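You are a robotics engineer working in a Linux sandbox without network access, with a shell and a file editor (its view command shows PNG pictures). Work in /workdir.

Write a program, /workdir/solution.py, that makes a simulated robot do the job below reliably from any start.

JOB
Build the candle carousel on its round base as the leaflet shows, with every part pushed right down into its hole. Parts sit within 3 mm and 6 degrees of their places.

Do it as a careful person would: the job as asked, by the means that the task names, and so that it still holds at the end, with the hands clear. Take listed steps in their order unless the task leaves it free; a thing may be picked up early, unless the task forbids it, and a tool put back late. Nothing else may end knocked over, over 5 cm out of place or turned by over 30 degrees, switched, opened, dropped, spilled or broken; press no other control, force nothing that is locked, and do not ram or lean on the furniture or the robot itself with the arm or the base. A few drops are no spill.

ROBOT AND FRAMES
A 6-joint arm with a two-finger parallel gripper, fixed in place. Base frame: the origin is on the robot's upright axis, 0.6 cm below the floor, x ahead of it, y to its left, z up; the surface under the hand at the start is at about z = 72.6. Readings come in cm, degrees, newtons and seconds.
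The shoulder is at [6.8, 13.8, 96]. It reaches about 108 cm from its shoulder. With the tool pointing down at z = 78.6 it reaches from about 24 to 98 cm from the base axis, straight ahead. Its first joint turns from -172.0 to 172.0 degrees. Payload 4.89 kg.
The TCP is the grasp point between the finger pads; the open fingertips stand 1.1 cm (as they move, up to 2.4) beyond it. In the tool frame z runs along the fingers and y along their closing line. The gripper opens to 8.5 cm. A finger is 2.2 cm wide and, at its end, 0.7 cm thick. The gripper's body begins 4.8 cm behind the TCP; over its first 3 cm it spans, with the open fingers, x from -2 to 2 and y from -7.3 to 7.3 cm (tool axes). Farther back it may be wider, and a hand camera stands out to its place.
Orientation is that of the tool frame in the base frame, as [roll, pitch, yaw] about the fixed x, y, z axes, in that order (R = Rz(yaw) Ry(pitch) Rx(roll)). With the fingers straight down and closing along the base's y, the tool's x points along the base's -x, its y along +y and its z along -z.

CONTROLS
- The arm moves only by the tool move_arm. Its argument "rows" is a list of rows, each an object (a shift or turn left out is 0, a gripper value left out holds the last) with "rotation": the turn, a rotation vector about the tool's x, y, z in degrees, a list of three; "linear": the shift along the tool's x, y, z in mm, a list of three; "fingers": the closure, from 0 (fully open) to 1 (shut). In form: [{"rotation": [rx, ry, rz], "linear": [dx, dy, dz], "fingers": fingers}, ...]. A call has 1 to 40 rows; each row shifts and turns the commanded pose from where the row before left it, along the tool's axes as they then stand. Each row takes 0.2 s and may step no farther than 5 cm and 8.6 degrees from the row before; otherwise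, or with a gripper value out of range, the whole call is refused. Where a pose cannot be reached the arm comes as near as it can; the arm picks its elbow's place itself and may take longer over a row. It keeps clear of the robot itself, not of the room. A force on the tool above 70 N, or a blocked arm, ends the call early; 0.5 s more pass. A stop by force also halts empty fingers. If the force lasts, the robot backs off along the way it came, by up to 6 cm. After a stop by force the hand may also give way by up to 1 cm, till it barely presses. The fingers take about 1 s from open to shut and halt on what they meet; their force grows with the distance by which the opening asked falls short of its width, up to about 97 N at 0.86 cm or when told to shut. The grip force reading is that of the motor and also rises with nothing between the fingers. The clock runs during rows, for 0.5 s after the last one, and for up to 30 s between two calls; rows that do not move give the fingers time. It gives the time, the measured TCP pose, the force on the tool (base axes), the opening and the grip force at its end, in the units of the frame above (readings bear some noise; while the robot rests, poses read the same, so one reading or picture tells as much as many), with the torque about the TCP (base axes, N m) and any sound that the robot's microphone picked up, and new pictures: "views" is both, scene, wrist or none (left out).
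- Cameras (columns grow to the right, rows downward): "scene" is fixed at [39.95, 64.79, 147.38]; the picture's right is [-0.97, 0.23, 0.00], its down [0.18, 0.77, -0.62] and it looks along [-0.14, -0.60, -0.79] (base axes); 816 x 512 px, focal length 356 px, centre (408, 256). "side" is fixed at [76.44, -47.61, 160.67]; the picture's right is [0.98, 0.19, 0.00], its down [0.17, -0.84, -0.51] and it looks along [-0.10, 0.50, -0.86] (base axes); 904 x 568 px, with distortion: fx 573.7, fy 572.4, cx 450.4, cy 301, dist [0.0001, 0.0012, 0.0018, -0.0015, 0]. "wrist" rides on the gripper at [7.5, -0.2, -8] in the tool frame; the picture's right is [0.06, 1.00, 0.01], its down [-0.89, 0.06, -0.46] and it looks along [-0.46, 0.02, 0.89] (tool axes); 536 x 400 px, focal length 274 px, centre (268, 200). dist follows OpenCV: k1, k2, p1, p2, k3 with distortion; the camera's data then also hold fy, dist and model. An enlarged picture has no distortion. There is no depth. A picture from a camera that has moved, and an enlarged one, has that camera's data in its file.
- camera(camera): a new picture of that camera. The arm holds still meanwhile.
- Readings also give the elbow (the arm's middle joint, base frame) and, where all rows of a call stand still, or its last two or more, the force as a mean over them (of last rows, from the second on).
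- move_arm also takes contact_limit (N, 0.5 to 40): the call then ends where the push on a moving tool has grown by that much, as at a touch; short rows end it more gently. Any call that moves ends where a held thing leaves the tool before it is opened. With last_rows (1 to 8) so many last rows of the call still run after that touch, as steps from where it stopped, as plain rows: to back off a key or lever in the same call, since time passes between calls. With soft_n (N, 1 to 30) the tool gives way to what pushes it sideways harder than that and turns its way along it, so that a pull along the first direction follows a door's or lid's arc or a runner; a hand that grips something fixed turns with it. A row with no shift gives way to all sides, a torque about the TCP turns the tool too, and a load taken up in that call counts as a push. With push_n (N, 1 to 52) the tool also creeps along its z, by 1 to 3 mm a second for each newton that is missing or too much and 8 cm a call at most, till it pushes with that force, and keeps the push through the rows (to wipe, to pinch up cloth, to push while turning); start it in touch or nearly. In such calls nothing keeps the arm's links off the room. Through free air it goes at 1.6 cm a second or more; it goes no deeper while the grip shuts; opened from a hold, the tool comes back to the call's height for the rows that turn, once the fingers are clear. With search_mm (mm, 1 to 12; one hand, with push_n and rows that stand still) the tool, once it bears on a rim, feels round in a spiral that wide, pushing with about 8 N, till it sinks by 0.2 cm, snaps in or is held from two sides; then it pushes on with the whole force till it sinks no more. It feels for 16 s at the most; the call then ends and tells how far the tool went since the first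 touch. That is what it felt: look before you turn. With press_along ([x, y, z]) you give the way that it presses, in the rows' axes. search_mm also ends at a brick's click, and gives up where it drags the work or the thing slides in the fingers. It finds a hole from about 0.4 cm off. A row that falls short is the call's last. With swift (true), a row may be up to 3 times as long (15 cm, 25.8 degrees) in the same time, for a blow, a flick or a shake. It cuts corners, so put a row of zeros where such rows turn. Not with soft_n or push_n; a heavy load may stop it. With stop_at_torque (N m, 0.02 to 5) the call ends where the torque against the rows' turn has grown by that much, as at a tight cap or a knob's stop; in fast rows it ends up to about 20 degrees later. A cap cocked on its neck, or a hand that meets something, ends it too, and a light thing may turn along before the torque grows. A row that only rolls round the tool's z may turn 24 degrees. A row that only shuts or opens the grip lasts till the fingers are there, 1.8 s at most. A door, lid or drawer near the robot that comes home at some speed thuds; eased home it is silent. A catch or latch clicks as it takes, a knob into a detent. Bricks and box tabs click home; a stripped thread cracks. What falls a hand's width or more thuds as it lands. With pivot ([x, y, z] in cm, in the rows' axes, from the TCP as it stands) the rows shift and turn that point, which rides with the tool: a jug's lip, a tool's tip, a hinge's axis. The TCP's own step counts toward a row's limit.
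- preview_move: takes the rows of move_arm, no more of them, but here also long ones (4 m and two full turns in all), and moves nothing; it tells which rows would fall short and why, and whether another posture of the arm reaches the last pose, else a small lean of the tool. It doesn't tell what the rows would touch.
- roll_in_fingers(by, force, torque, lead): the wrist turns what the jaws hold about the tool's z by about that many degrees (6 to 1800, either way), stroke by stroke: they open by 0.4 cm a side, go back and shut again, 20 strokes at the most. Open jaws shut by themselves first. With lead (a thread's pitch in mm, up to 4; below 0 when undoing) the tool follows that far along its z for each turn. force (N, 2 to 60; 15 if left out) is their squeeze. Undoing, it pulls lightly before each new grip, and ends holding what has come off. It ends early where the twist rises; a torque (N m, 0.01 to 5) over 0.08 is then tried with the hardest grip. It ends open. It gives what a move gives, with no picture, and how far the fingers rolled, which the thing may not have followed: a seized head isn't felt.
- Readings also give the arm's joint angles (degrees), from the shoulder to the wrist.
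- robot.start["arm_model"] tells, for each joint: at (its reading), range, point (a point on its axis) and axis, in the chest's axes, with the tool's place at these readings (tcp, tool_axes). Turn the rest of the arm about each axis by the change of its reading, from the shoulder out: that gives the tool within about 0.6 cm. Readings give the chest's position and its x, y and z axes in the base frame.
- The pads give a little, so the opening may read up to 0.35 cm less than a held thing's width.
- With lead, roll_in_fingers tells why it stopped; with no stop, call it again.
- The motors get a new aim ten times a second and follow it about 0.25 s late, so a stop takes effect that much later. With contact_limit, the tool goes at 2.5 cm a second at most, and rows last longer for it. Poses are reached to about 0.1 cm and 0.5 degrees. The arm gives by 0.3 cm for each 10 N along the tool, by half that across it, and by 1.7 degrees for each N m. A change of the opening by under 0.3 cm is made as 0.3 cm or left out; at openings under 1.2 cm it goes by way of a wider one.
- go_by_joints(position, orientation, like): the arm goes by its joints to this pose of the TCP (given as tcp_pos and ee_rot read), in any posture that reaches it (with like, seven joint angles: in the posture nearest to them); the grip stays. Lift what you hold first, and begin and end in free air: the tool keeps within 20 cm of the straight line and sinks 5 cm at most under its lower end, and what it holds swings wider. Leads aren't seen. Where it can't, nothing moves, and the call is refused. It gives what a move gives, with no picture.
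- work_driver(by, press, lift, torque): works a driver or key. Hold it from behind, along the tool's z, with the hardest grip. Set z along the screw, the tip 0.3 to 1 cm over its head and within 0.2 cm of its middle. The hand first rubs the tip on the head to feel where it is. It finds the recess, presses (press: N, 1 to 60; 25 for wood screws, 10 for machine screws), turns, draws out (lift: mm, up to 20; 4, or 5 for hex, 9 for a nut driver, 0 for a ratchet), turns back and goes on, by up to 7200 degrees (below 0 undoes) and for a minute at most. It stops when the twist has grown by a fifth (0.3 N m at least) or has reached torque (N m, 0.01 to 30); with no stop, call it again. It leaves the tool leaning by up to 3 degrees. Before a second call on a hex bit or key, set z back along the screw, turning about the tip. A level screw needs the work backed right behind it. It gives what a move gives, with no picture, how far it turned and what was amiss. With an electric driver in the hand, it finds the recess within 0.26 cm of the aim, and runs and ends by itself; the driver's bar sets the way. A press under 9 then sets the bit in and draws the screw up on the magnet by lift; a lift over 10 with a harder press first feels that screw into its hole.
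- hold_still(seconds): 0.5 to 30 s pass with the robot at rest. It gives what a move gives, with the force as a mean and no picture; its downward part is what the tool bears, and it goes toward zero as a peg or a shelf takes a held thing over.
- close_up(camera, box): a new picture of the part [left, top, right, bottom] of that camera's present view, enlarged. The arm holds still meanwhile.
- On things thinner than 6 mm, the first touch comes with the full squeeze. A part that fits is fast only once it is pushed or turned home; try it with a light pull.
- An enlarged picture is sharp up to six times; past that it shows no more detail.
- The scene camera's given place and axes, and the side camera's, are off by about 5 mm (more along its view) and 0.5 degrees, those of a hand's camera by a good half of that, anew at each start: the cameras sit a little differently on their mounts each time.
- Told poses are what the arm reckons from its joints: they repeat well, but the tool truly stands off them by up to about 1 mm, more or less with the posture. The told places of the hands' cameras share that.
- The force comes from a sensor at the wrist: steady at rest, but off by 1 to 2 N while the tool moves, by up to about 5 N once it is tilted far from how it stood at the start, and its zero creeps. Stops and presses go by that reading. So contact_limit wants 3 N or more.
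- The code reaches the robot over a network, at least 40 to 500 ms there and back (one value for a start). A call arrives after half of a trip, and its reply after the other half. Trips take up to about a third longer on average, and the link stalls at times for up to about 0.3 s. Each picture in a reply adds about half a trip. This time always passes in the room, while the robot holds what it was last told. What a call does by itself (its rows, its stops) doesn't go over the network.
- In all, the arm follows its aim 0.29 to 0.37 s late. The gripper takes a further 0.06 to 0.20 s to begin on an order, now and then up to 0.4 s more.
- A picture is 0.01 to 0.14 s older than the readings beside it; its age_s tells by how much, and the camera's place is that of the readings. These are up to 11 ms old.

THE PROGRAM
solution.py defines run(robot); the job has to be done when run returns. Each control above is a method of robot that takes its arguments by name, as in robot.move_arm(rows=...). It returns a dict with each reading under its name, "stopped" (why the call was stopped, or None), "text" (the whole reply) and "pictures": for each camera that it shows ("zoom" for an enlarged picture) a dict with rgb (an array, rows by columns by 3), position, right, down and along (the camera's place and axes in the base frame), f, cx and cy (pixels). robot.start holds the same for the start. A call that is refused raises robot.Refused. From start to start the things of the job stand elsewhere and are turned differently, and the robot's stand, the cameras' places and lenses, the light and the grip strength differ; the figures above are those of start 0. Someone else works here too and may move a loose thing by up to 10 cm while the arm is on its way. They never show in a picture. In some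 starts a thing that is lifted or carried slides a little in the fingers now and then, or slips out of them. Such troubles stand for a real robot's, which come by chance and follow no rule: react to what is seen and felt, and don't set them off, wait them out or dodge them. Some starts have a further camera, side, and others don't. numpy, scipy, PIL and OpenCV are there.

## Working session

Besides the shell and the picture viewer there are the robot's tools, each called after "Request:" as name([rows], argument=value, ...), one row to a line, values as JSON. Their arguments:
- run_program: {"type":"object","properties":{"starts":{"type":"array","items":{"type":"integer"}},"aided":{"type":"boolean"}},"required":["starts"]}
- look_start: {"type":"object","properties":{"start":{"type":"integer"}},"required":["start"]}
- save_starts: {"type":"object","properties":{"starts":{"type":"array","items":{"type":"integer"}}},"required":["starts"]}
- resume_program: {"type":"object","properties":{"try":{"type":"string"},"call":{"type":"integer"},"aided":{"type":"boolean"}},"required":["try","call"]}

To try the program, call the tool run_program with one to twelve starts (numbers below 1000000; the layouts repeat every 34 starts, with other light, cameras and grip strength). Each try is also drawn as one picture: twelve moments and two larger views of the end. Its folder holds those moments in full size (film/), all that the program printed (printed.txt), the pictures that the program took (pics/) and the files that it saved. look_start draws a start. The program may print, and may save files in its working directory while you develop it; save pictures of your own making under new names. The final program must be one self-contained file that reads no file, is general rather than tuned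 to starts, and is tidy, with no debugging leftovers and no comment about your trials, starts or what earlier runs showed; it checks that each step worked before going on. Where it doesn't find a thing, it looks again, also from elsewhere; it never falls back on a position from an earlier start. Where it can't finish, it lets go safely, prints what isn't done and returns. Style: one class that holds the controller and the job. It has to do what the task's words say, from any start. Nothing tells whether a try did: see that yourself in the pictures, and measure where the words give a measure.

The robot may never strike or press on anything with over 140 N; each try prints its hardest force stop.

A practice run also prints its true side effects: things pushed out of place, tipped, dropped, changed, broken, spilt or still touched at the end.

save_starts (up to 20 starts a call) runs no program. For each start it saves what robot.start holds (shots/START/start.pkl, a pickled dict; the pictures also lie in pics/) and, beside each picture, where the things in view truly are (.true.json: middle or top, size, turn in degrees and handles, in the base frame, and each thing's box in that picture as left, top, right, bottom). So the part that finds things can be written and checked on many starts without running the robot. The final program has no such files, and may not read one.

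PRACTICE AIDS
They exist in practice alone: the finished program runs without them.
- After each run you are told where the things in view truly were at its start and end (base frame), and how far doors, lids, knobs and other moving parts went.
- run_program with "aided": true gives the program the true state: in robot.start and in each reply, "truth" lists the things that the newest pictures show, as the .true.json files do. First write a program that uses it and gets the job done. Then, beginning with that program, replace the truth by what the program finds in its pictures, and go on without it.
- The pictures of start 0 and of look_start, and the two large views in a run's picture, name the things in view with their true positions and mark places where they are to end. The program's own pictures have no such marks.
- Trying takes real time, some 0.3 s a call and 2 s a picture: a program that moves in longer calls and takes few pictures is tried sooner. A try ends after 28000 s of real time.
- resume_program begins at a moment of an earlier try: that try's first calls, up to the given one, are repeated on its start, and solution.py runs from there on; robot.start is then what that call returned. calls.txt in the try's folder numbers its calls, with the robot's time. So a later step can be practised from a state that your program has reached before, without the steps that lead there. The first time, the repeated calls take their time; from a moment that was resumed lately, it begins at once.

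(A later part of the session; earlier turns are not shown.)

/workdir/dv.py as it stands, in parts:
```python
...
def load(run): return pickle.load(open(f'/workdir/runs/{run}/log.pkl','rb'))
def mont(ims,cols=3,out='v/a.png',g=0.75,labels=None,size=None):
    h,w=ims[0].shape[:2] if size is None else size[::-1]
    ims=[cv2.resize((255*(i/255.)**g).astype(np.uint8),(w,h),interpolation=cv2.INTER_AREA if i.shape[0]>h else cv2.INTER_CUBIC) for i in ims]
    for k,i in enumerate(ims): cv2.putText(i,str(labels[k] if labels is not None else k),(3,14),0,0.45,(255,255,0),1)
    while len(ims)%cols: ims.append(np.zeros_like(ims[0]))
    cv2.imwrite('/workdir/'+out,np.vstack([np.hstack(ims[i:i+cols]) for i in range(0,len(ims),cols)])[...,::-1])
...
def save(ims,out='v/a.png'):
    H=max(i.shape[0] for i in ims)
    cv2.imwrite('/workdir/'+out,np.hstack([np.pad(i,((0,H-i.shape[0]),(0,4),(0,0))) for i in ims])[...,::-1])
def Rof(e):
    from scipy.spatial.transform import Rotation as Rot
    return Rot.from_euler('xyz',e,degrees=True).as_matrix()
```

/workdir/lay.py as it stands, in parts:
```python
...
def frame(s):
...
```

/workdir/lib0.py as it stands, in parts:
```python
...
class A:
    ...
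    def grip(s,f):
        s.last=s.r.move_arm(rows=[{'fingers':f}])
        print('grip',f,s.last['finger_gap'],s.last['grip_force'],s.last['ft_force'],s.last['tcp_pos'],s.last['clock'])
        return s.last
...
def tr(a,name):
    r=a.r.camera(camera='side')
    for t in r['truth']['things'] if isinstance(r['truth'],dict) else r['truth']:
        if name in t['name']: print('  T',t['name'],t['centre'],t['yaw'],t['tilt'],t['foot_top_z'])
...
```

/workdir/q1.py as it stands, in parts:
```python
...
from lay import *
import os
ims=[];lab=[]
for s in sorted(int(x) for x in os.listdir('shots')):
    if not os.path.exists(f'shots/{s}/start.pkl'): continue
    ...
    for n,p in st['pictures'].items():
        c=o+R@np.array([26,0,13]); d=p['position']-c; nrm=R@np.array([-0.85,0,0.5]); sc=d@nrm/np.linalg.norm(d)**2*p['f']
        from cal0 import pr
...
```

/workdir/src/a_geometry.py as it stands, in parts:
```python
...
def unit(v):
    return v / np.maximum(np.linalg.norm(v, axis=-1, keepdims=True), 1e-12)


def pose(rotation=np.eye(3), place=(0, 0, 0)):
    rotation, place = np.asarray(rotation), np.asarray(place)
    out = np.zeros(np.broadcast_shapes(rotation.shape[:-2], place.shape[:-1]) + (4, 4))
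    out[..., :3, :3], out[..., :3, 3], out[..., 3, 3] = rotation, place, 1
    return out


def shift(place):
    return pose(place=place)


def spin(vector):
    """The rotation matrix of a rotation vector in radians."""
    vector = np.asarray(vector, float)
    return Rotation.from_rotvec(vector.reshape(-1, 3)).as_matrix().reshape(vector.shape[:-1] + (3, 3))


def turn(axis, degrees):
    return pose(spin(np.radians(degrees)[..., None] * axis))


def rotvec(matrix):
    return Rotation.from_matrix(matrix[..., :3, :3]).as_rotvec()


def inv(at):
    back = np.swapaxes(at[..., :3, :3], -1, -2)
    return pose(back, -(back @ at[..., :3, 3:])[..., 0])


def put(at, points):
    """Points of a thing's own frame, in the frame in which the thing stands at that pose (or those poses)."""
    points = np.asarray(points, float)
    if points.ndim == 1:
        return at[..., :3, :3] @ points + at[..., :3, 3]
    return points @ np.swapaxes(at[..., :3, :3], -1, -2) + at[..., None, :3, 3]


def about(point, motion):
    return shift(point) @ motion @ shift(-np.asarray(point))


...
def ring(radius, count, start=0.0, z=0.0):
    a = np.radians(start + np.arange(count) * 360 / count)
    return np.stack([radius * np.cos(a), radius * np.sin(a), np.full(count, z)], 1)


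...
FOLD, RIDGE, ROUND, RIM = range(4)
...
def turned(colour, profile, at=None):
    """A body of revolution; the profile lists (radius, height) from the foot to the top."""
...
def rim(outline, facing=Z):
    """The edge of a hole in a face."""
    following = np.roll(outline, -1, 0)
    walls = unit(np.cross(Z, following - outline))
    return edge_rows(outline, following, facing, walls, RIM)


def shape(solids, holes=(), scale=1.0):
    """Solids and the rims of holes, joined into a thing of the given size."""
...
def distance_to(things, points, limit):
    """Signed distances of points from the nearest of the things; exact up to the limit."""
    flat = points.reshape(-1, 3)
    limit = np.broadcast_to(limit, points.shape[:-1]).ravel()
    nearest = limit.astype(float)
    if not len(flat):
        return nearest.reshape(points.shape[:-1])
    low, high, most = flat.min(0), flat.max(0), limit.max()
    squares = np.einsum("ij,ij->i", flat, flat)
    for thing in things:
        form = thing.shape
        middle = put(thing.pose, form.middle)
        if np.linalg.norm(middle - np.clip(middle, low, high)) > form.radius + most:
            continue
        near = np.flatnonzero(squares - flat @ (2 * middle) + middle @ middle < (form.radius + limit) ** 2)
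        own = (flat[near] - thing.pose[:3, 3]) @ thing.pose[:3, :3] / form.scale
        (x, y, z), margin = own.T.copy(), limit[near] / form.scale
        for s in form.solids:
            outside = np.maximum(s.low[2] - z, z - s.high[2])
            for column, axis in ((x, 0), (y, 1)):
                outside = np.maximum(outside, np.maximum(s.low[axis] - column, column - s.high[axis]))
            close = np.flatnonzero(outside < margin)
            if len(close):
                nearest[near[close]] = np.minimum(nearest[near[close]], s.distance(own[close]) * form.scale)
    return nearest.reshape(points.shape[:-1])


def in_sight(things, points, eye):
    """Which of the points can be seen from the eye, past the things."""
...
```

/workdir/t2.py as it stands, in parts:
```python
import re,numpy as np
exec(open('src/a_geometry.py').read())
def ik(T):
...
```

View /workdir/v/a.png

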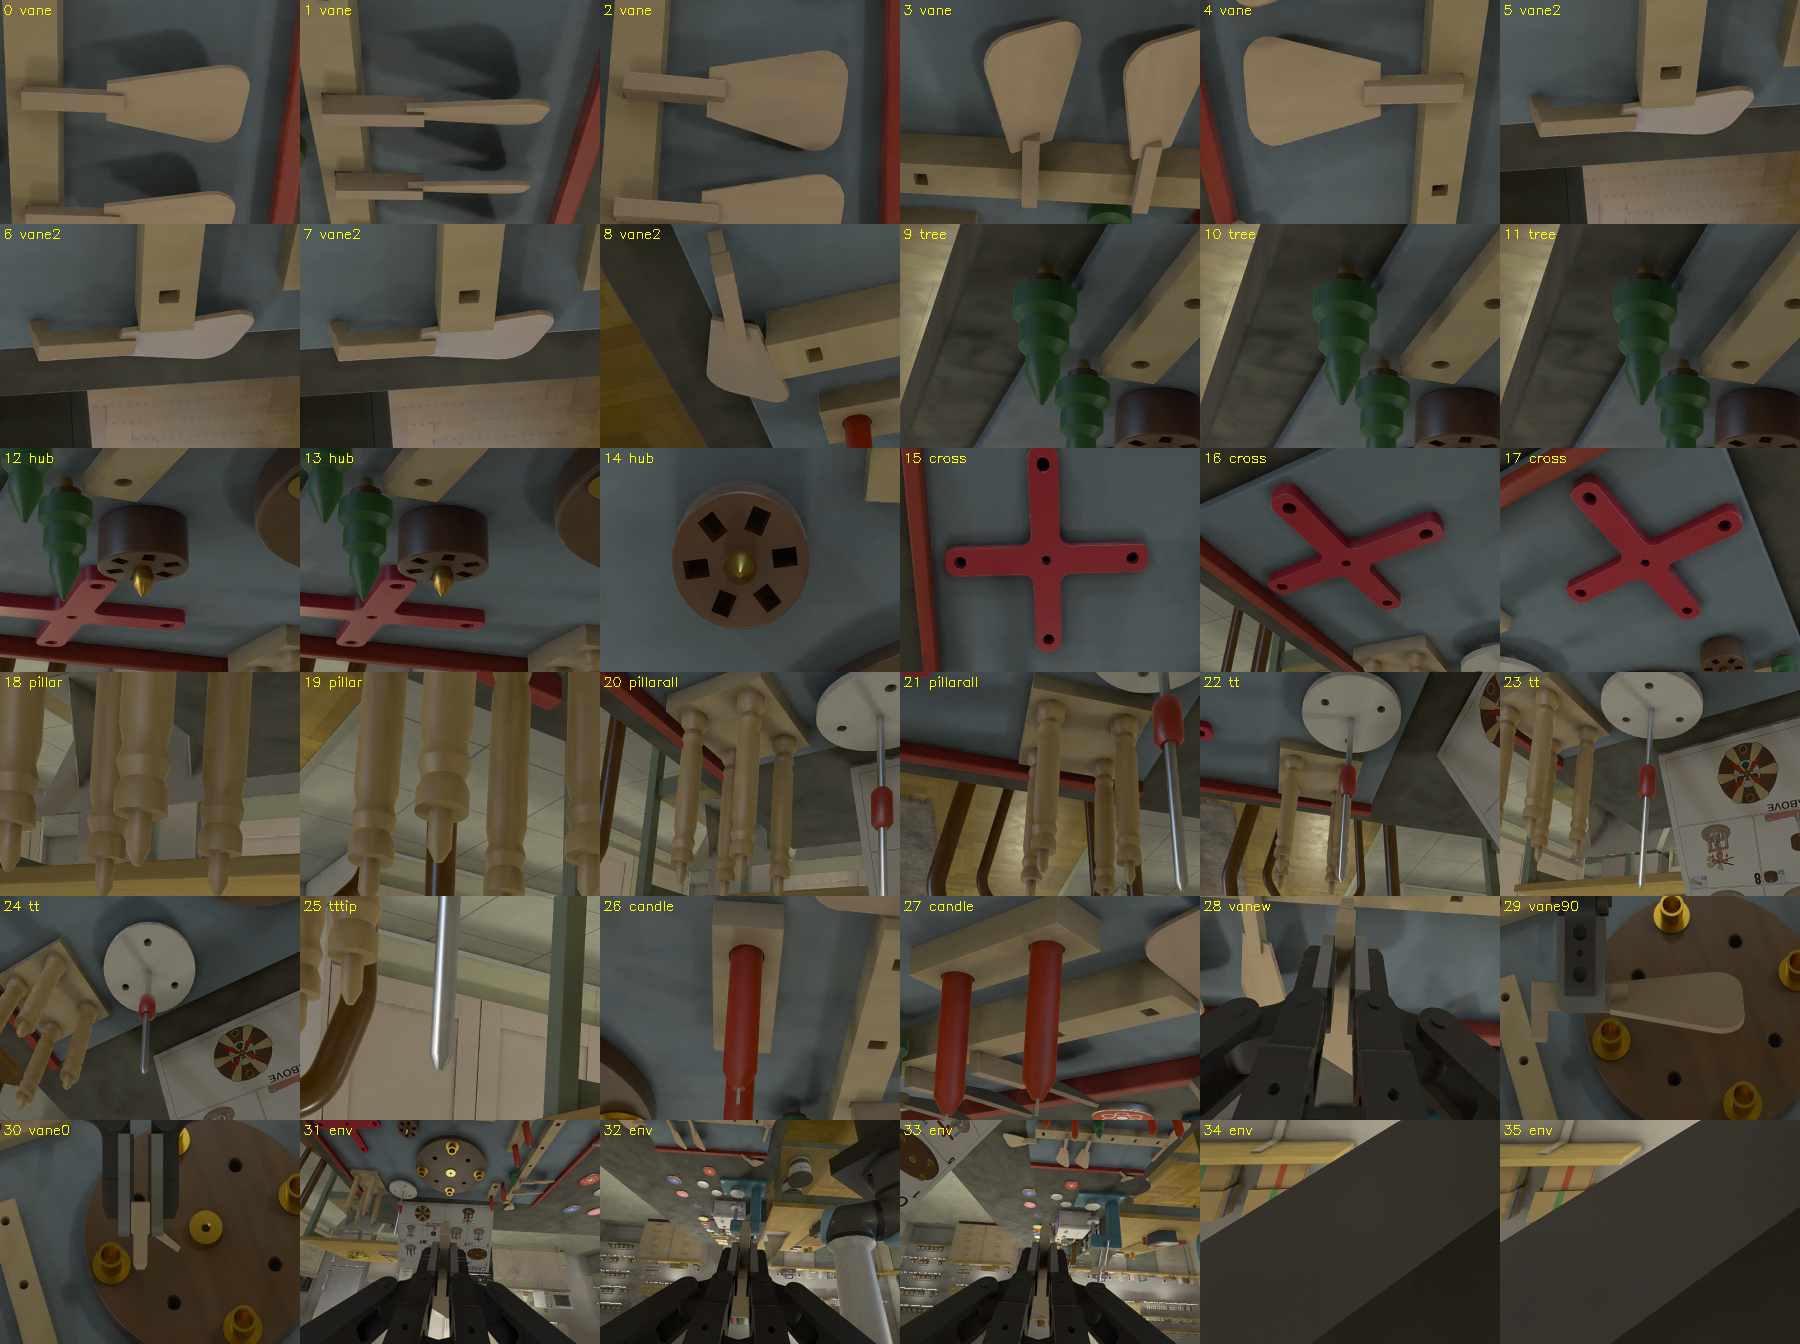

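View /workdir/v/b.png

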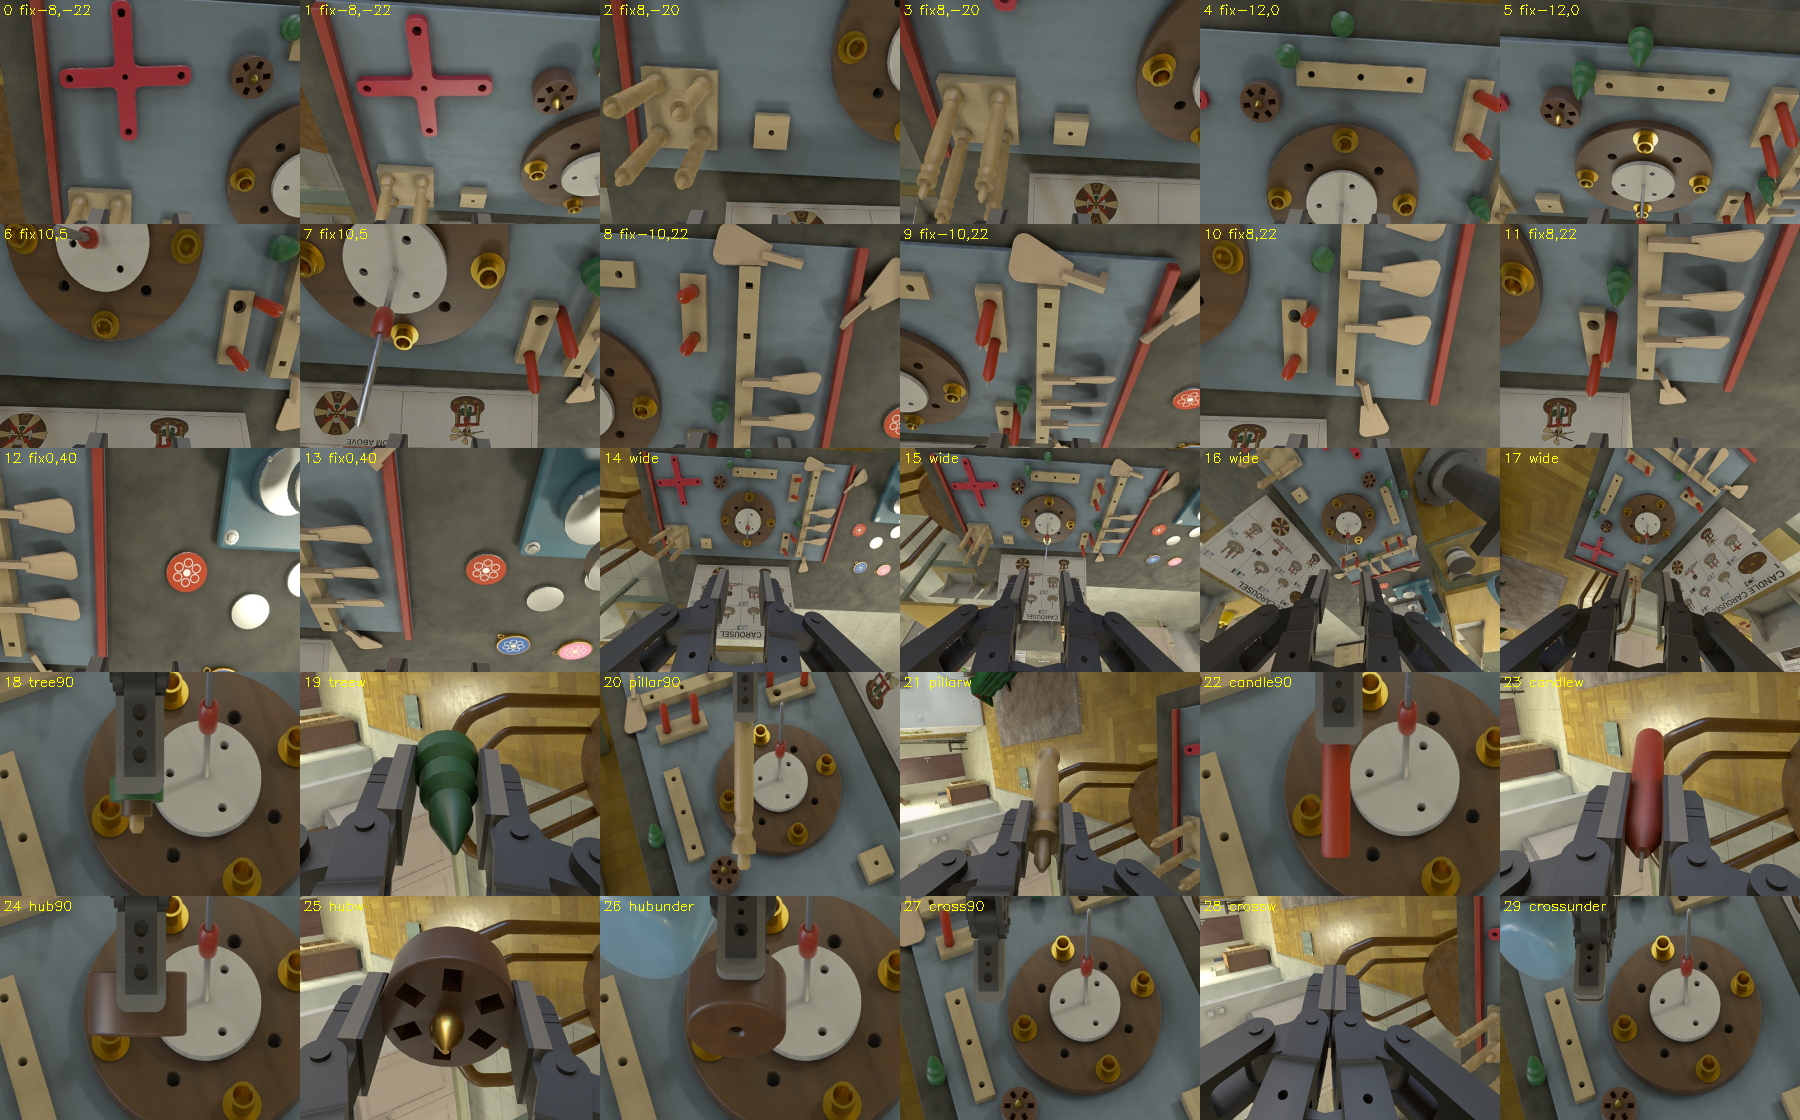

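```bash
cd /workdir && cat > src/d_vision.py <<'E'


# ---------------------------------------------------------------- pictures

def view_of(picture, mount=np.eye(4), tool=None, gap=None):
    """A picture with its camera; the mount corrects the told place of the hand camera."""
    u, _, v = np.linalg.svd(np.stack([picture[axis] for axis in ("right", "down", "along")], 1))
    image = np.log(cv2.GaussianBlur(np.asarray(picture["rgb"], np.float32), (0, 0), 0.8) + 10)
    grain = np.median(np.linalg.norm(image[::4, 2:] - image[::4, :-2], axis=2))
    return Record(image=image, grain=grain, eye=pose(u @ v, picture["position"]) @ mount, f=picture["f"],
                  centre=np.array([picture["cx"], picture["cy"]]) - 0.5, size=np.array(image.shape[1::-1]),
                  tool=tool, gap=gap, colours=None)


def project(view, points):
    """Pixels and depths."""
    own = (points - view.eye[:3, 3]) @ view.eye[:3, :3]
    return own[..., :2] / np.maximum(own[..., 2:], 0.01) * view.f + view.centre, own[..., 2]


def framed(view, pixels, border=3):
    return np.all((pixels >= border) & (pixels < view.size - 1 - border), -1)


def pick(image, pixels):
    """The image's values at those pixels."""
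    flat = np.clip(pixels.reshape(-1, 2), -9, 9999).astype(np.float32)
    grid = np.resize(flat, (-(-len(flat) // 1024), 1024, 2))
    values = cv2.remap(image, grid, None, cv2.INTER_LINEAR, borderMode=cv2.BORDER_REPLICATE)
    return values.reshape(-1, *image.shape[2:])[:len(flat)].reshape(pixels.shape[:-1] + image.shape[2:])


def past_fingers(view, points):
    """Which of the points the hand leaves in view."""
    if view.tool is None:
        return np.ones(len(points), bool)
    balls = finger_balls(round(view.gap, 1))
    centres, ways = put(view.tool, balls[:, :3]) - view.eye[:3, 3], points - view.eye[:3, 3]
    along = unit(ways) @ centres.T
    missed = (centres ** 2).sum(1) - along ** 2 > balls[:, 3] ** 2
    return np.all(missed | (along > np.linalg.norm(ways, axis=1)[:, None]) | (along < 0), 1)


def visible_edges(view, thing, others, most=260):
    """The indices of a thing's edge samples that show in the view, and which of them lie on an outline."""
    form = thing.shape
    ways = unit(put(inv(thing.pose), view.eye[:3, 3]) - form.points)
    first, second = (np.einsum("ij,ij->i", ways, normals) for normals in (form.first, form.second))
    outline = (first * second < 0) & ((form.sort == RIDGE) | (form.sort == ROUND))
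    crease = (np.minimum(first, second) > 0.12) & (form.sort <= RIDGE)
    across = np.sqrt(np.maximum(1 - np.einsum("ij,ij->i", ways, form.along) ** 2, 0))
    chosen = np.flatnonzero((outline | crease | (form.sort == RIM) & (first > 0.12)) & (across > 0.2))
    chosen = chosen[framed(view, project(view, put(thing.pose, form.points[chosen]))[0])]
    if len(chosen):
        run = np.cumsum((form.length * across)[chosen])
        chosen = chosen[np.unique(np.searchsorted(run, np.arange(0, run[-1], max(run[-1] / most, 0.08))))]
        chosen = chosen[past_fingers(view, put(thing.pose, form.points[chosen]))]
        outward = unit(form.first[chosen] + form.second[chosen] * (form.sort[chosen, None] != RIM))
        chosen = chosen[in_sight([thing, *others], put(thing.pose, form.points[chosen] + 0.05 * outward),
                                 view.eye[:3, 3])]
    return chosen, outline[chosen]


def edge_matches(view, thing, chosen, outline, reach):
    """For each edge sample, the picture's edges across it: where they lie and how likely they are its own."""
    form = thing.shape
    pixels, depth = project(view, put(thing.pose, form.points[chosen]))
    along, outward = (project(view, put(thing.pose, form.points[chosen] + 0.01 * step[chosen]))[0] - pixels
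                      for step in (form.along, form.first + form.second))
    along = unit(along)
    normal = along[:, ::-1] * [1, -1]
    normal *= np.where(np.sum(normal * outward, 1) < 0, -1, 1)[:, None]
    zoom = view.f / np.median(depth)
    half = int(np.clip(reach * zoom, 3, 45)) + 2
    steps = np.arange(-half, half + 1.0)
    lines = pixels[:, None] + normal[:, None] * steps[:, None]
    strips = pick(view.image, lines + along[:, None] * np.array([-1.5, 0, 1.5])[:, None, None, None])
    profile = strips.mean(0)
    slope = np.linalg.norm(profile[:, 2:] - profile[:, :-2], axis=2)
    askew = np.linalg.norm(strips[2] - strips[0], axis=2)[:, 2:-2] / 1.5
    before, here, after = slope[:, :-2], slope[:, 1:-1], slope[:, 2:]
    weight = ((here >= before) & (here > after)) * here ** 2 / (here ** 2 + 2 * askew ** 2 + (2.5 * view.grain) ** 2 + 4e-4)
    offset = steps[2:-2] + np.clip(0.5 * (before - after) / np.minimum(before - 2 * here + after, -1e-9), -1, 1)
    if view.colours is not None:
        for colour in set(form.colour[chosen][outline]) & set(view.colours):
            rows = outline & (form.colour[chosen] == colour)
            own = pick(view.colours[colour], lines[rows]) / 255
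            weight[rows] *= 0.35 + 0.45 * own[:, :-4] + 0.2 * own[:, :-4] * (1 - own[:, 4:])
    return Record(view=view, points=form.points[chosen], normal=normal, zoom=zoom, weight=weight, outline=outline,
                  found=offset + np.sum(pixels * normal, 1)[:, None])


def fit(thing, views, others, reach=0.5, slack=(3, 3, 3, 40, 40, 40), axes=np.eye(3), calibrate=False):
    """Moves a thing till its edges lie on those in the views, and gives its support there.

    The slack says how far it may be off, along and about the given axes (cm, degrees). With calibrate, its size and
    the camera's mount are fitted too, and the result tells their changes.
    """
    start, centre = thing.pose, put(thing.pose, thing.shape.middle)
    spread = np.r_[slack[:3], np.radians(slack[3:]), np.array([0.03, 0.4, 0.4, 0.4, 0.01, 0.01, 0.01]) * calibrate]
    state = np.zeros(13)
    moved = lambda: shift(axes @ state[:3]) @ about(centre, pose(spin(axes @ state[3:6]))) @ start
    mount = lambda: pose(spin(state[10:]), state[7:10])
    trial, sighted = Record(shape=thing.shape, pose=start), None
    for reach in [*np.geomspace(reach, 0.1, max(int(np.log2(reach / 0.1) + 1.5), 1)), 0.1]:
        trial = Record(shape=resized(thing.shape, 1 + state[6]) if calibrate else thing.shape, pose=moved())
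        looks = [Record(**{**vars(view), "eye": view.eye @ mount()}) for view in views]
        if sighted is None or apart(trial.shape, trial.pose, sighted) > 0.25:
            samples, sighted = [visible_edges(look, trial, others) for look in looks], trial.pose
        matches = [(view, edge_matches(look, trial, *sample, reach))
                   for view, look, sample in zip(views, looks, samples) if len(sample[0]) > 5]
        for blur in reach * np.array([0.5, 0.45, 0.4, 0.35, 0.3, 0.25]):
            normal, pull, supports = np.eye(13), -state / np.maximum(spread, 1e-9), []
            at, seat = moved(), mount()
            for view, m in matches:
                eye = view.eye @ seat
                points = put(at, m.points * (1 + state[6]) * thing.shape.scale / trial.shape.scale)
                own = (points - eye[:3, 3]) @ eye[:3, :3]
                flat = own[:, :2] / own[:, 2:]
                misses = m.found - np.sum((flat * view.f + view.centre) * m.normal, 1)[:, None]
                width = max(blur * m.zoom, 0.8)
                votes = m.weight * np.exp(-0.5 * (misses / width) ** 2)
                total = votes.sum(1) + 1e-9
                trust = total / (total + 0.25) * np.where(m.outline, 1, 0.6) / (6 * width ** 2)
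                seen = np.c_[m.normal, -np.sum(m.normal * flat, 1)] * view.f / own[:, 2:]
                world = seen @ eye[:3, :3].T
                slopes = np.c_[world @ axes, np.cross(points - centre - axes @ state[:3], world) @ axes,
                               np.sum(world * (points - at[:3, 3]), 1), -seen, np.cross(seen, own)] * spread
                normal += slopes.T @ (slopes * trust[:, None])
                pull += slopes.T @ (trust * (votes * misses).sum(1) / total)
                near = m.weight * np.exp(-0.5 * (misses / max(0.05 * m.zoom, 1.0)) ** 2)
                supports.append(np.c_[near.max(1), np.where(m.outline, 1, 0.4)])
            state += np.linalg.solve(normal, pull) * spread
    thing.pose = moved()
    supports = np.vstack(supports + [[0, 8]])
    return Record(support=np.average(supports[:, 0], weights=supports[:, 1]), samples=len(supports) - 1,
                  growth=1 + state[6], mount=mount())
E
cat >> src/a_geometry.py <<'E'


def resized(form, factor):
    lengths = ("scale", "low", "high", "middle", "corners", "radius", "points", "length")
    return Record(**{**vars(form), **{name: getattr(form, name) * factor for name in lengths}})


def apart(form, a, b):
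    """How far a thing's corners move at the most between two poses."""
    corners = form.corners[::len(form.corners) // 40 + 1]
    return np.linalg.norm(put(a, corners) - put(b, corners), axis=-1).max(-1)
E
cat > src/c_arm.py <<'E'


# ---------------------------------------------------------------- the arm

FULL_GAP = 8.52
SHOULDER, UPPER_ARM, FOREARM, SIDESTEP, WRIST, HAND = np.array([6.0, 0.0, 96.0]), 42.5, 39.2, 13.4, 10.0, 24.2
JOINT_LOW, JOINT_HIGH = np.array([-110, -60, 14, -55, 25, -168]), np.array([110, 105, 150, 262, 155, 168])


def joints_for(tool):
    """The joint angles that put the tool at a pose, with the elbow up."""
    x, z = tool[..., :3, 0], tool[..., :3, 2]
    wrist = tool[..., :3, 3] - HAND * z - SHOULDER
    first = np.arctan2(wrist[..., 1], wrist[..., 0]) - np.arcsin(
        SIDESTEP / np.maximum(np.hypot(wrist[..., 0], wrist[..., 1]), SIDESTEP))
    ahead = np.stack([np.cos(first), np.sin(first), 0 * first], -1)
    left = np.cross(Z, ahead)
    link = unit(np.cross(z, left))
    knee = wrist - WRIST * link
    out, up = np.sum(knee * ahead, -1), knee[..., 2]
    third = np.arccos(np.clip((out ** 2 + up ** 2 - UPPER_ARM ** 2 - FOREARM ** 2) / (2 * UPPER_ARM * FOREARM), -1, 1))
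    second = np.arctan2(out, up) - np.arctan2(FOREARM * np.sin(third), UPPER_ARM + FOREARM * np.cos(third))
    fourth = second + third + np.pi / 2 - np.arctan2(np.sum(link * ahead, -1), link[..., 2])
    fourth = (fourth + 1.35) % (2 * np.pi) - 1.35
    fifth = np.arccos(np.clip(np.sum(z * left, -1), -1, 1))
    sixth = np.arctan2(np.sum(np.cross(x, link) * z, -1), -np.sum(link * x, -1))
    return np.degrees(np.stack([first, second, third, fourth, fifth, sixth], -1))


def joint_room(joints):
    """Degrees to the nearest joint limit."""
    return np.minimum(joints - JOINT_LOW, JOINT_HIGH - joints).min(-1)


def arm_at(joints):
    """The tool's pose at those joint angles, and points along the arm's links."""
    first, second, third, fourth, fifth, sixth = np.moveaxis(np.radians(joints), -1, 0)[..., None]
    ahead, left = np.cos(first) * X + np.sin(first) * Y, np.cos(first) * Y - np.sin(first) * X
    leaning = lambda by: np.sin(by) * ahead + np.cos(by) * Z
    elbow = SHOULDER + UPPER_ARM * leaning(second)
    knee = elbow + FOREARM * leaning(second + third)
    link = leaning(second + third + np.pi / 2 - fourth)
    wrist = knee + SIDESTEP * left + WRIST * link
    z = np.cos(fifth) * left + np.sin(fifth) * np.cross(left, link)
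    x = -np.cos(sixth) * link - np.sin(sixth) * np.cross(z, link)
    points = [elbow + (knee - elbow) * share for share in (0.2, 0.4, 0.6, 0.8, 1)]
    points += [knee + 7 * left, wrist - 12 * link, wrist - 6 * link, wrist - 2 * z, wrist + 4 * z]
    return pose(np.stack([x, np.cross(z, x), z], -1), wrist + HAND * z), np.stack(points, -2)


def fingertip(gap):
    """How far the fingertips stand beyond the TCP."""
    return np.sqrt(5.7 ** 2 - (gap / 2 - 0.55) ** 2) - 3.3


def ball_grid(xs, first, last, count, radius):
    """Balls (x, y, z, radius) at each x, along a line between two points (y, z)."""
    return [(x, y, z, radius) for x in xs for y, z in np.linspace(first, last, count)]


@lru_cache(None)
def finger_balls(gap):
    """Balls that fill the fingers at that opening, in the tool's frame."""
    half, tip = gap / 2, fingertip(gap)
    joint = (np.interp(gap, [0, 2.5, 8.5], [5.7, 6.1, 6.45]), np.interp(gap, [0, 2.5, 8.5], [-6.5, -7.2, -9]))
    balls = np.array(
        ball_grid(np.linspace(-0.8, 0.8, 4), (half + 0.33, tip - 0.3), (half + 0.33, tip - 3.5), 8, 0.33)
        + ball_grid(np.linspace(-0.98, 0.98, 5), (half + 0.12, tip - 0.12), (half + 0.53, tip - 0.12), 2, 0.12)
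        + ball_grid((-0.98, 0.98), (half + 0.12, tip - 0.55), (half + 0.12, tip - 3.7), 8, 0.12)
        + ball_grid((-0.3, 0.3), (half + 0.8, tip - 1.2), (half + 0.8, tip - 4.0), 4, 0.55)
        + ball_grid((-1.3, 0, 1.3), (half + 0.75, tip - 4.6), (1.3, -8), 5, 0.7)
        + ball_grid((-1.1, 0, 1.1), (half + 2.35, tip - 5.1), joint, 5, 0.8))
    return np.vstack([balls, balls * [1, -1, 1, 1]])


@lru_cache(None)
def hand_balls(gap):
    """Balls that fill the whole hand with its camera."""
    return np.vstack([finger_balls(gap), ball_grid((-0.6, 0.6), (-1.2, -6.6), (1.2, -6.6), 2, 1.8),
                      ball_grid((0,), (-4.2, -9), (4.2, -9), 5, 2.3), ball_grid((0,), (0, -12), (0, -18), 4, 4.3),
                      ball_grid((-3.9,), (-1.3, -9.5), (1.3, -9.5), 2, 1.9),
                      ball_grid((-3.9,), (-1.3, -11.5), (1.3, -11.5), 2, 1.9),
                      [(8.1, 0, -9.9, 2.2), (5.4, 0, -11.5, 2.0), (7.5, 0, -12.3, 1.8), (2.2, 0, -9.3, 1.8)]])
E
cat > dims.py <<'E'
import re,sys
exec(open('src/a_geometry.py').read())
COLOURS = ("dark", "tray", "table", "wood", "brown", "red", "green", "white", "brass", "steel")
exec(open('src/c_arm.py').read()); exec(open('src/d_vision.py').read())
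from dv import load,mont,Rof
np.set_printoptions(suppress=True,linewidth=200,precision=3)
h=np.load('h_0.npy'); M=pose(spin(h[3:6]),h[:3])
TR=shift([69.653,4.658,73.42])@turn(Z,31.5)
_c={}
def V(run,i):
    if run not in _c: _c[run]=load(run)
    a=_c[run][i]; l=a['last']
    return view_of(a['pic'],M if a.get('camera','wrist')=='wrist' else np.eye(4),pose(Rof(l['ee_rot']),l['tcp_pos']),l['finger_gap'])
def overlay(view,things,others=(),z=2):
    im=np.clip(np.exp(view.image)-10,0,255).astype(np.uint8); im=cv2.resize(im,None,fx=z,fy=z,interpolation=cv2.INTER_CUBIC)
    for t in things:
        c,o=visible_edges(view,t,[x for x in list(things)+list(others) if x is not t],900)
        for q,oo in zip(project(view,put(t.pose,t.shape.points[c]))[0],o): cv2.circle(im,tuple(np.round((q*z+(z-1)/2)*8).astype(int)),7,(0,255,0) if oo else (0,255,255),-1,cv2.LINE_AA,3)
    return im
def build(tmpl,P): return eval(tmpl,{**globals(),**P})
def refine(tmpl,P,insts,reaches=(0.3,0.2,0.15,0.1,0.1,0.1),sig=0.15):
    """insts: list of dict(pose,views,slack,others)"""
    names=list(P); p0=np.array([P[n] for n in names],float); p=p0.copy(); n=len(p); st=np.zeros((len(insts),6))
    for reach in reaches:
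        S=build(tmpl,dict(zip(names,p))); D=[]
        for i in range(n):
            for e in (1e-5,-1e-5):
                q=p.copy(); q[i]+=e; S2=build(tmpl,dict(zip(names,q)))
                if len(S2.points)==len(S.points): D.append((S2.points-S.points)/e); break
            else: D.append(0*S.points)
        D=np.stack(D,-1); ms=[]
        for k,I in enumerate(insts):
            t=Record(shape=S,pose=I['pose'])
            oth=I.get('others',[])+[Record(shape=S,pose=J['pose']) for J in insts if J is not I and J.get('group',0) and J.get('group')==I.get('group')]
            for v in I['views']:
                c,o=visible_edges(v,t,oth,1200)
                if len(c)>5: ms.append((k,c,edge_matches(v,t,c,o,reach)))
        dp=np.zeros(n)
        for blur in reach*np.array([.5,.4,.35,.3,.25,.25]):
            N=n+6*len(insts); spread=np.r_[np.full(n,sig),np.concatenate([np.r_[I['slack'][:3],np.radians(I['slack'][3:])] for I in insts])]
            A=np.eye(N); b=-np.r_[p+dp-p0,st.ravel()]/np.maximum(spread,1e-9); sup=[]
            for k,c,m in ms:
                at=insts[k]['pose']; v=m.view; pts=put(at,m.points+D[c]@dp); own=(pts-v.eye[:3,3])@v.eye[:3,:3]; flat=own[:,:2]/own[:,2:]
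                mis=m.found-np.sum((flat*v.f+v.centre)*m.normal,1)[:,None]; w=max(blur*m.zoom,.8)
                votes=m.weight*np.exp(-.5*(mis/w)**2); tot=votes.sum(1)+1e-9; tr=tot/(tot+.25)/(3*w*w)
                seen=np.c_[m.normal,-np.sum(m.normal*flat,1)]*v.f/own[:,2:]; wo=seen@v.eye[:3,:3].T
                J=np.zeros((len(c),N)); J[:,:n]=np.einsum('ij,ijk->ik',wo@at[:3,:3],D[c]); J[:,n+6*k:n+6*k+6]=np.c_[wo,np.cross(pts-at[:3,3],wo)]
                J*=spread; A+=J.T@(J*tr[:,None]); b+=J.T@(tr*(votes*mis).sum(1)/tot); sup.append(votes.max(1).mean())
            d=np.linalg.solve(A,b)*spread; dp+=d[:n]
            for k,I in enumerate(insts):
                e=d[n+6*k:n+6*k+6]; st[k]+=e; I['pose']=shift(e[:3])@about(I['pose'][:3,3],pose(spin(e[3:])))@I['pose']
        p=p+dp
    sd=np.sqrt(np.diag(np.linalg.inv(A)))*spread
    print(', '.join(f'{a}={b:.3f}'+('?' if s>0.03 else '') for a,b,s in zip(names,p,sd))); print('support',np.round(sup,2))
    for I in insts:
        T=inv(TR)@I['pose']; print(T[:3,3],Rotation.from_matrix(T[:3,:3]).as_euler('xyz',degrees=True).round(1))
    P.update(zip(names,p)); return build(tmpl,P)
def show(S,insts,cols=3,size=(536,400),out='v/a.png',sel=None):
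    vs=[]
    for I in insts:
        for v in I['views']:
            if not any(v is x for x in vs): vs.append(v)
    if sel: vs=[vs[i] for i in sel]
    mont([overlay(v,[Record(shape=S,pose=I['pose']) for I in insts if any(v is x for x in I['views'])],insts[0].get('others',[])) for v in vs],cols,size=size,out=out)
E
cat > d1.py <<'E'
from dims import *
import time
print(h)
T='''shape([turned("brown",[(R,0),(R,H-b),(R-b,H)]),turned("brass",[(rb,H),(rb,hb)])]+[turned("brass",[(rf,H),(rf,hf),(rn,hn),(rc,hc)],shift(p)) for p in ring(cr,4)],
[rim(ring(rh,32)+p) for p in ring(pr,4,45,H)]+[rim(ring(ri,32)+p) for p in ring(cr,4,0,hc)]+[rim(ring(r0,24,0,hb))])'''
P=dict(R=10.59,b=0.12,rb=1.457,hb=2.26,rf=1.65,hf=1.83,rn=1.08,hn=1.9,rc=1.08,hc=3.3,cr=8.717,rh=0.64,pr=6.6,ri=0.81,r0=0.44)
globals()['H']=1.6; import dims; dims.H=1.6
A=load('006_start0'); print(A[0].keys())
vs=[view_of(a['pic'],M) for a in A]+[V('009_start0',i) for i in (4,5,7)]
I=[dict(pose=TR,views=vs,slack=(1,1,1,0,0,3))]
t=time.time(); S=refine(T,P,I); print(time.time()-t)
show(S,I,2,(900,672),sel=(1,9,10,11))
E
python3 d1.py
```

```text
[ 0.174  0.297 -0.455  0.001  0.007 -0.004 -0.002 -0.482]
dict_keys(['tag', 'pic', 'camera', 'truth', 'last'])
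R=10.566, b=0.016, rb=1.472, hb=2.176, rf=1.621, hf=1.813, rn=0.967, hn=1.806, rc=1.095, hc=3.276, cr=8.702, rh=0.623, pr=6.583, ri=0.794, r0=0.309
support [0.77 0.66 0.72 0.62 0.75 0.68 0.77 0.67 0.7  0.43 0.71 0.54 0.72 0.62 0.7  0.48 0.74 0.64 0.75 0.63 0.75 0.6  0.77 0.6  0.65 0.62 0.63]
[ 0.005 -0.     0.027] [0.  0.  0.1]
4.1565327644348145
```

View /workdir/v/a.png

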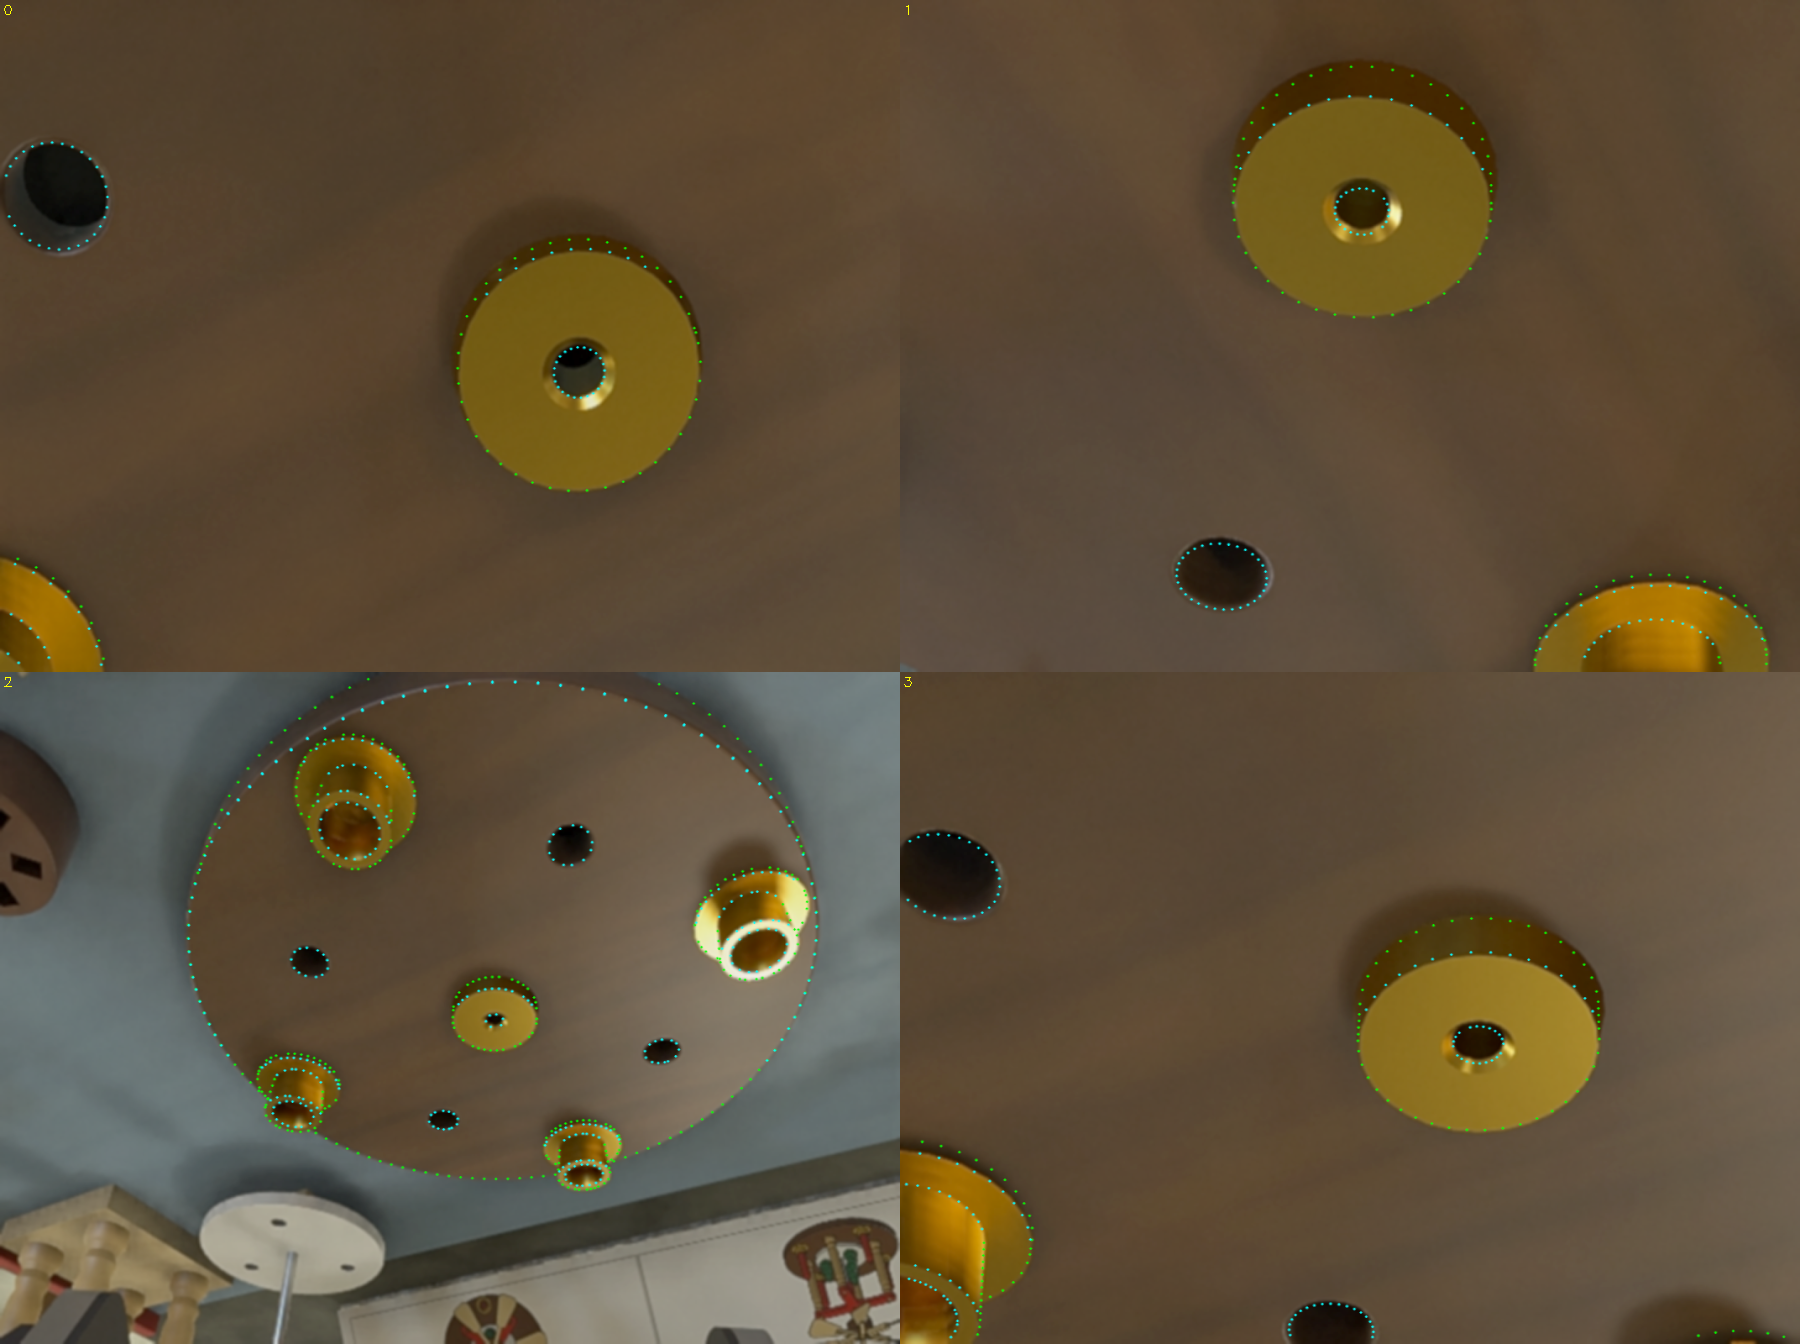

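```bash
cd /workdir && python3 - <<'E'
s=open('src/d_vision.py').read()
s=s.replace('''image = np.log(cv2.GaussianBlur(np.asarray(picture["rgb"], np.float32), (0, 0), 0.8) + 10)''','''image = cv2.GaussianBlur(np.asarray(picture["rgb"], np.float32), (0, 0), 0.8)''')
s=s.replace('''    weight = ((here >= before) & (here > after)) * here ** 2 / (here ** 2 + 2 * askew ** 2 + (2.5 * view.grain) ** 2 + 4e-4)
''','''    faint = (2.5 * view.grain) ** 2 + (0.02 * profile[:, 2:-2].mean(2) + 0.3) ** 2
    weight = ((here >= before) & (here > after)) * here ** 2 / (here ** 2 + 2 * askew ** 2 + faint)
''')
open('src/d_vision.py','w').write(s)
s=open('dims.py').read()
s=s.replace("np.exp(view.image)-10","view.image").replace("def build(tmpl,P): return eval(tmpl,{**globals(),**P})","K=0.969\ndef build(tmpl,P): return resized(eval(tmpl,{**globals(),**P}),K)")
s=s.replace("print(T[:3,3],","print(T[:3,3]/K,").replace("_c={}","import os\nif os.path.exists('M0.npy'): M,TR=np.load('M0.npy')\n_c={}")
open('dims.py','w').write(s)
E
cat > d1.py <<'E'
from dims import *
import time
T='''shape([turned("brown",[(R-.15,0),(R,.15),(R,H-.15),(R-b,H)]),turned("brass",[(rb0,H),(rb,hb)])]+[turned("brass",[(1.1,H),(rf,hf),(rn,hn),(rn,hc-.35),(rc,hc)],shift(p)) for p in ring(9.0,4)],
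[rim(ring(rh,32)+p) for p in ring(6.8,4,45,H)]+[rim(ring(ri,32)+p) for p in ring(9,4,0,hc)]+[rim(ring(r0,24,0,hb))])'''
P=dict(R=11,b=0.15,rb0=1.6,rb=1.5,hb=2.2,rf=1.7,hf=1.85,rn=1.0,hn=1.8,rc=1.12,hc=3.35,rh=0.66,ri=0.82,r0=0.45)
import dims; dims.H=1.6
A=load('006_start0')
I=[dict(pose=TR,slack=(1,1,1,0,0,3))]
for it in range(2):
    vs=[view_of(a['pic'],M) for a in A]; I[0]['views']=vs
    S=refine(T,P,I,(0.15,0.1,0.1),0.03)
    t=Record(shape=S,pose=I[0]['pose']); t0=time.time(); r=fit(t,vs,[],0.2,(1,1,1,0,0,3),calibrate=True); print(time.time()-t0,r.support,r.growth,r.mount[:3,3],rotvec(r.mount))
    M=M@r.mount; I[0]['pose']=t.pose
np.save('M0.npy',[M,t.pose]); print(t.pose)
vs=[view_of(a['pic']) for a in A[::2]]
t=Record(shape=S,pose=t.pose@shift([.4,.3,.5])); t0=time.time(); r=fit(t,vs,[],1.2,(1,1,1,0,0,3),calibrate=True); print(time.time()-t0,r.support,r.growth,r.mount[:3,3],rotvec(r.mount),t.pose[:3,3],M[:3,3],rotvec(M))
E
python3 d1.py
cat > d2.py <<'E'
from dims import *
T='''shape([box("tray",x0,x1,-y0,y1,-th,0),box("red",x0,x1,r0,r1,0,rh),box("red",x0,x1,-r3,-r2,0,rh),
box("wood",a0,a1,a2,a3,0,ah),box("wood",b0,b1,b2,b3,0,bh),box("wood",c0,c1,b2,b3,0,bh),box("wood",v0,v1,v2,v3,0,vh),box("wood",p0,p1,p2,p3,0,ph),box("wood",t0,t1,t2,t3,0,tth)])'''
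P=dict(x0=-20.3,x1=16.5,y0=35.7,y1=35.7,th=0.87,r0=34.2,r1=35.7,r2=34.2,r3=35.7,rh=1.1,a0=-17.6,a1=-14.9,a2=-5.9,a3=8.8,ah=1.0,b0=-16.6,b1=-8.2,b2=14.2,b3=17,bh=1.5,c0=4.4,c1=12.8,v0=-17.6,v1=13.8,v2=21,v3=23.5,vh=2.0,p0=3.3,p1=12.8,p2=-32.6,p3=-23.6,ph=1.5,t0=7.9,t1=12.1,t2=-19,t3=-14.8,tth=1.6)
P={k:v/K for k,v in P.items()}
vs=[V('009_start0',i) for i in list(range(14))+[16,17]]+[V('010_start0',i) for i in (0,1,2,3,4,5,8,9,12,16,17,20,21,24,26,27)]
I=[dict(pose=TR,views=vs,slack=(0,0,0,0,0,0))]
S=refine(T,P,I,(0.8,.6,.5,.4,.3,.2,.15,.1),0.5)
show(S,I,3,(600,448),sel=(1,3,5,7,9,11,13,21,31))
E
python3 d2.py
```

```text
R=10.963, b=0.058, rb0=1.578, rb=1.500, hb=2.252, rf=1.706, hf=1.826, rn=1.030, hn=1.844, rc=1.124, hc=3.331, rh=0.659, ri=0.836, r0=0.456
support [0.8  0.81 0.71 0.62 0.79 0.86 0.76 0.82 0.76 0.67 0.79 0.79 0.76 0.84 0.77 0.76 0.77 0.8  0.78 0.79 0.78 0.72 0.79 0.74]
[0.003 0.    0.06 ] [0.  0.  0.1]
0.27475738525390625 0.8536731638035215 0.9988744771783515 [ 0.001 -0.004  0.018] [ 0. -0.  0.]
R=10.957, b=0.050, rb0=1.580, rb=1.500, hb=2.255, rf=1.706, hf=1.825, rn=1.040, hn=1.869, rc=1.124, hc=3.332, rh=0.659, ri=0.836, r0=0.456
support [0.81 0.83 0.74 0.71 0.81 0.82 0.78 0.85 0.76 0.67 0.77 0.78 0.76 0.77 0.76 0.78 0.79 0.83 0.8  0.82 0.8  0.78 0.79 0.74]
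[ 0.002 -0.     0.036] [0.  0.  0.1]
0.2651090621948242 0.853269281349383 0.9986550602725401 [-0.001 -0.003  0.009] [-0.  0.  0.]
[[ 0.852 -0.524  0.    69.655]
 [ 0.524  0.852  0.     4.658]
 [ 0.     0.     1.    73.462]
 [ 0.     0.     0.     1.   ]]
0.23186039924621582 0.8349143541876829 0.9986450101982108 [ 0.178  0.28  -0.426] [ 0.001  0.007 -0.004] [69.656  4.66  73.459] [ 0.174  0.29  -0.427] [ 0.001  0.007 -0.004]
x0=-20.978, x1=16.918, y0=36.482, y1=36.395, th=0.724, r0=34.777, r1=35.860, r2=34.776, r3=35.886, rh=1.558, a0=-18.118, a1=-15.363, a2=-6.263, a3=9.259, ah=1.035, b0=-17.215, b1=-8.200, b2=14.692, b3=17.653, bh=1.397, c0=4.259, c1=13.290, v0=-18.393, v1=14.509, v2=21.560, v3=23.926, vh=2.195, p0=3.399, p1=13.253, p2=-33.426, p3=-24.378, ph=1.592, t0=8.290, t1=12.665, t2=-19.508, t3=-15.158, tth=1.585
support [0.8  0.75 0.67 0.65 0.79 0.69 0.83 0.82 0.7  0.71 0.67 0.68 0.63 0.62 0.73 0.73 0.67 0.61 0.08 0.6  0.78 0.77 0.6  0.48 0.27 0.64 0.37 0.49 0.57 0.45 0.21 0.46]
[0. 0. 0.] [0. 0. 0.]
```

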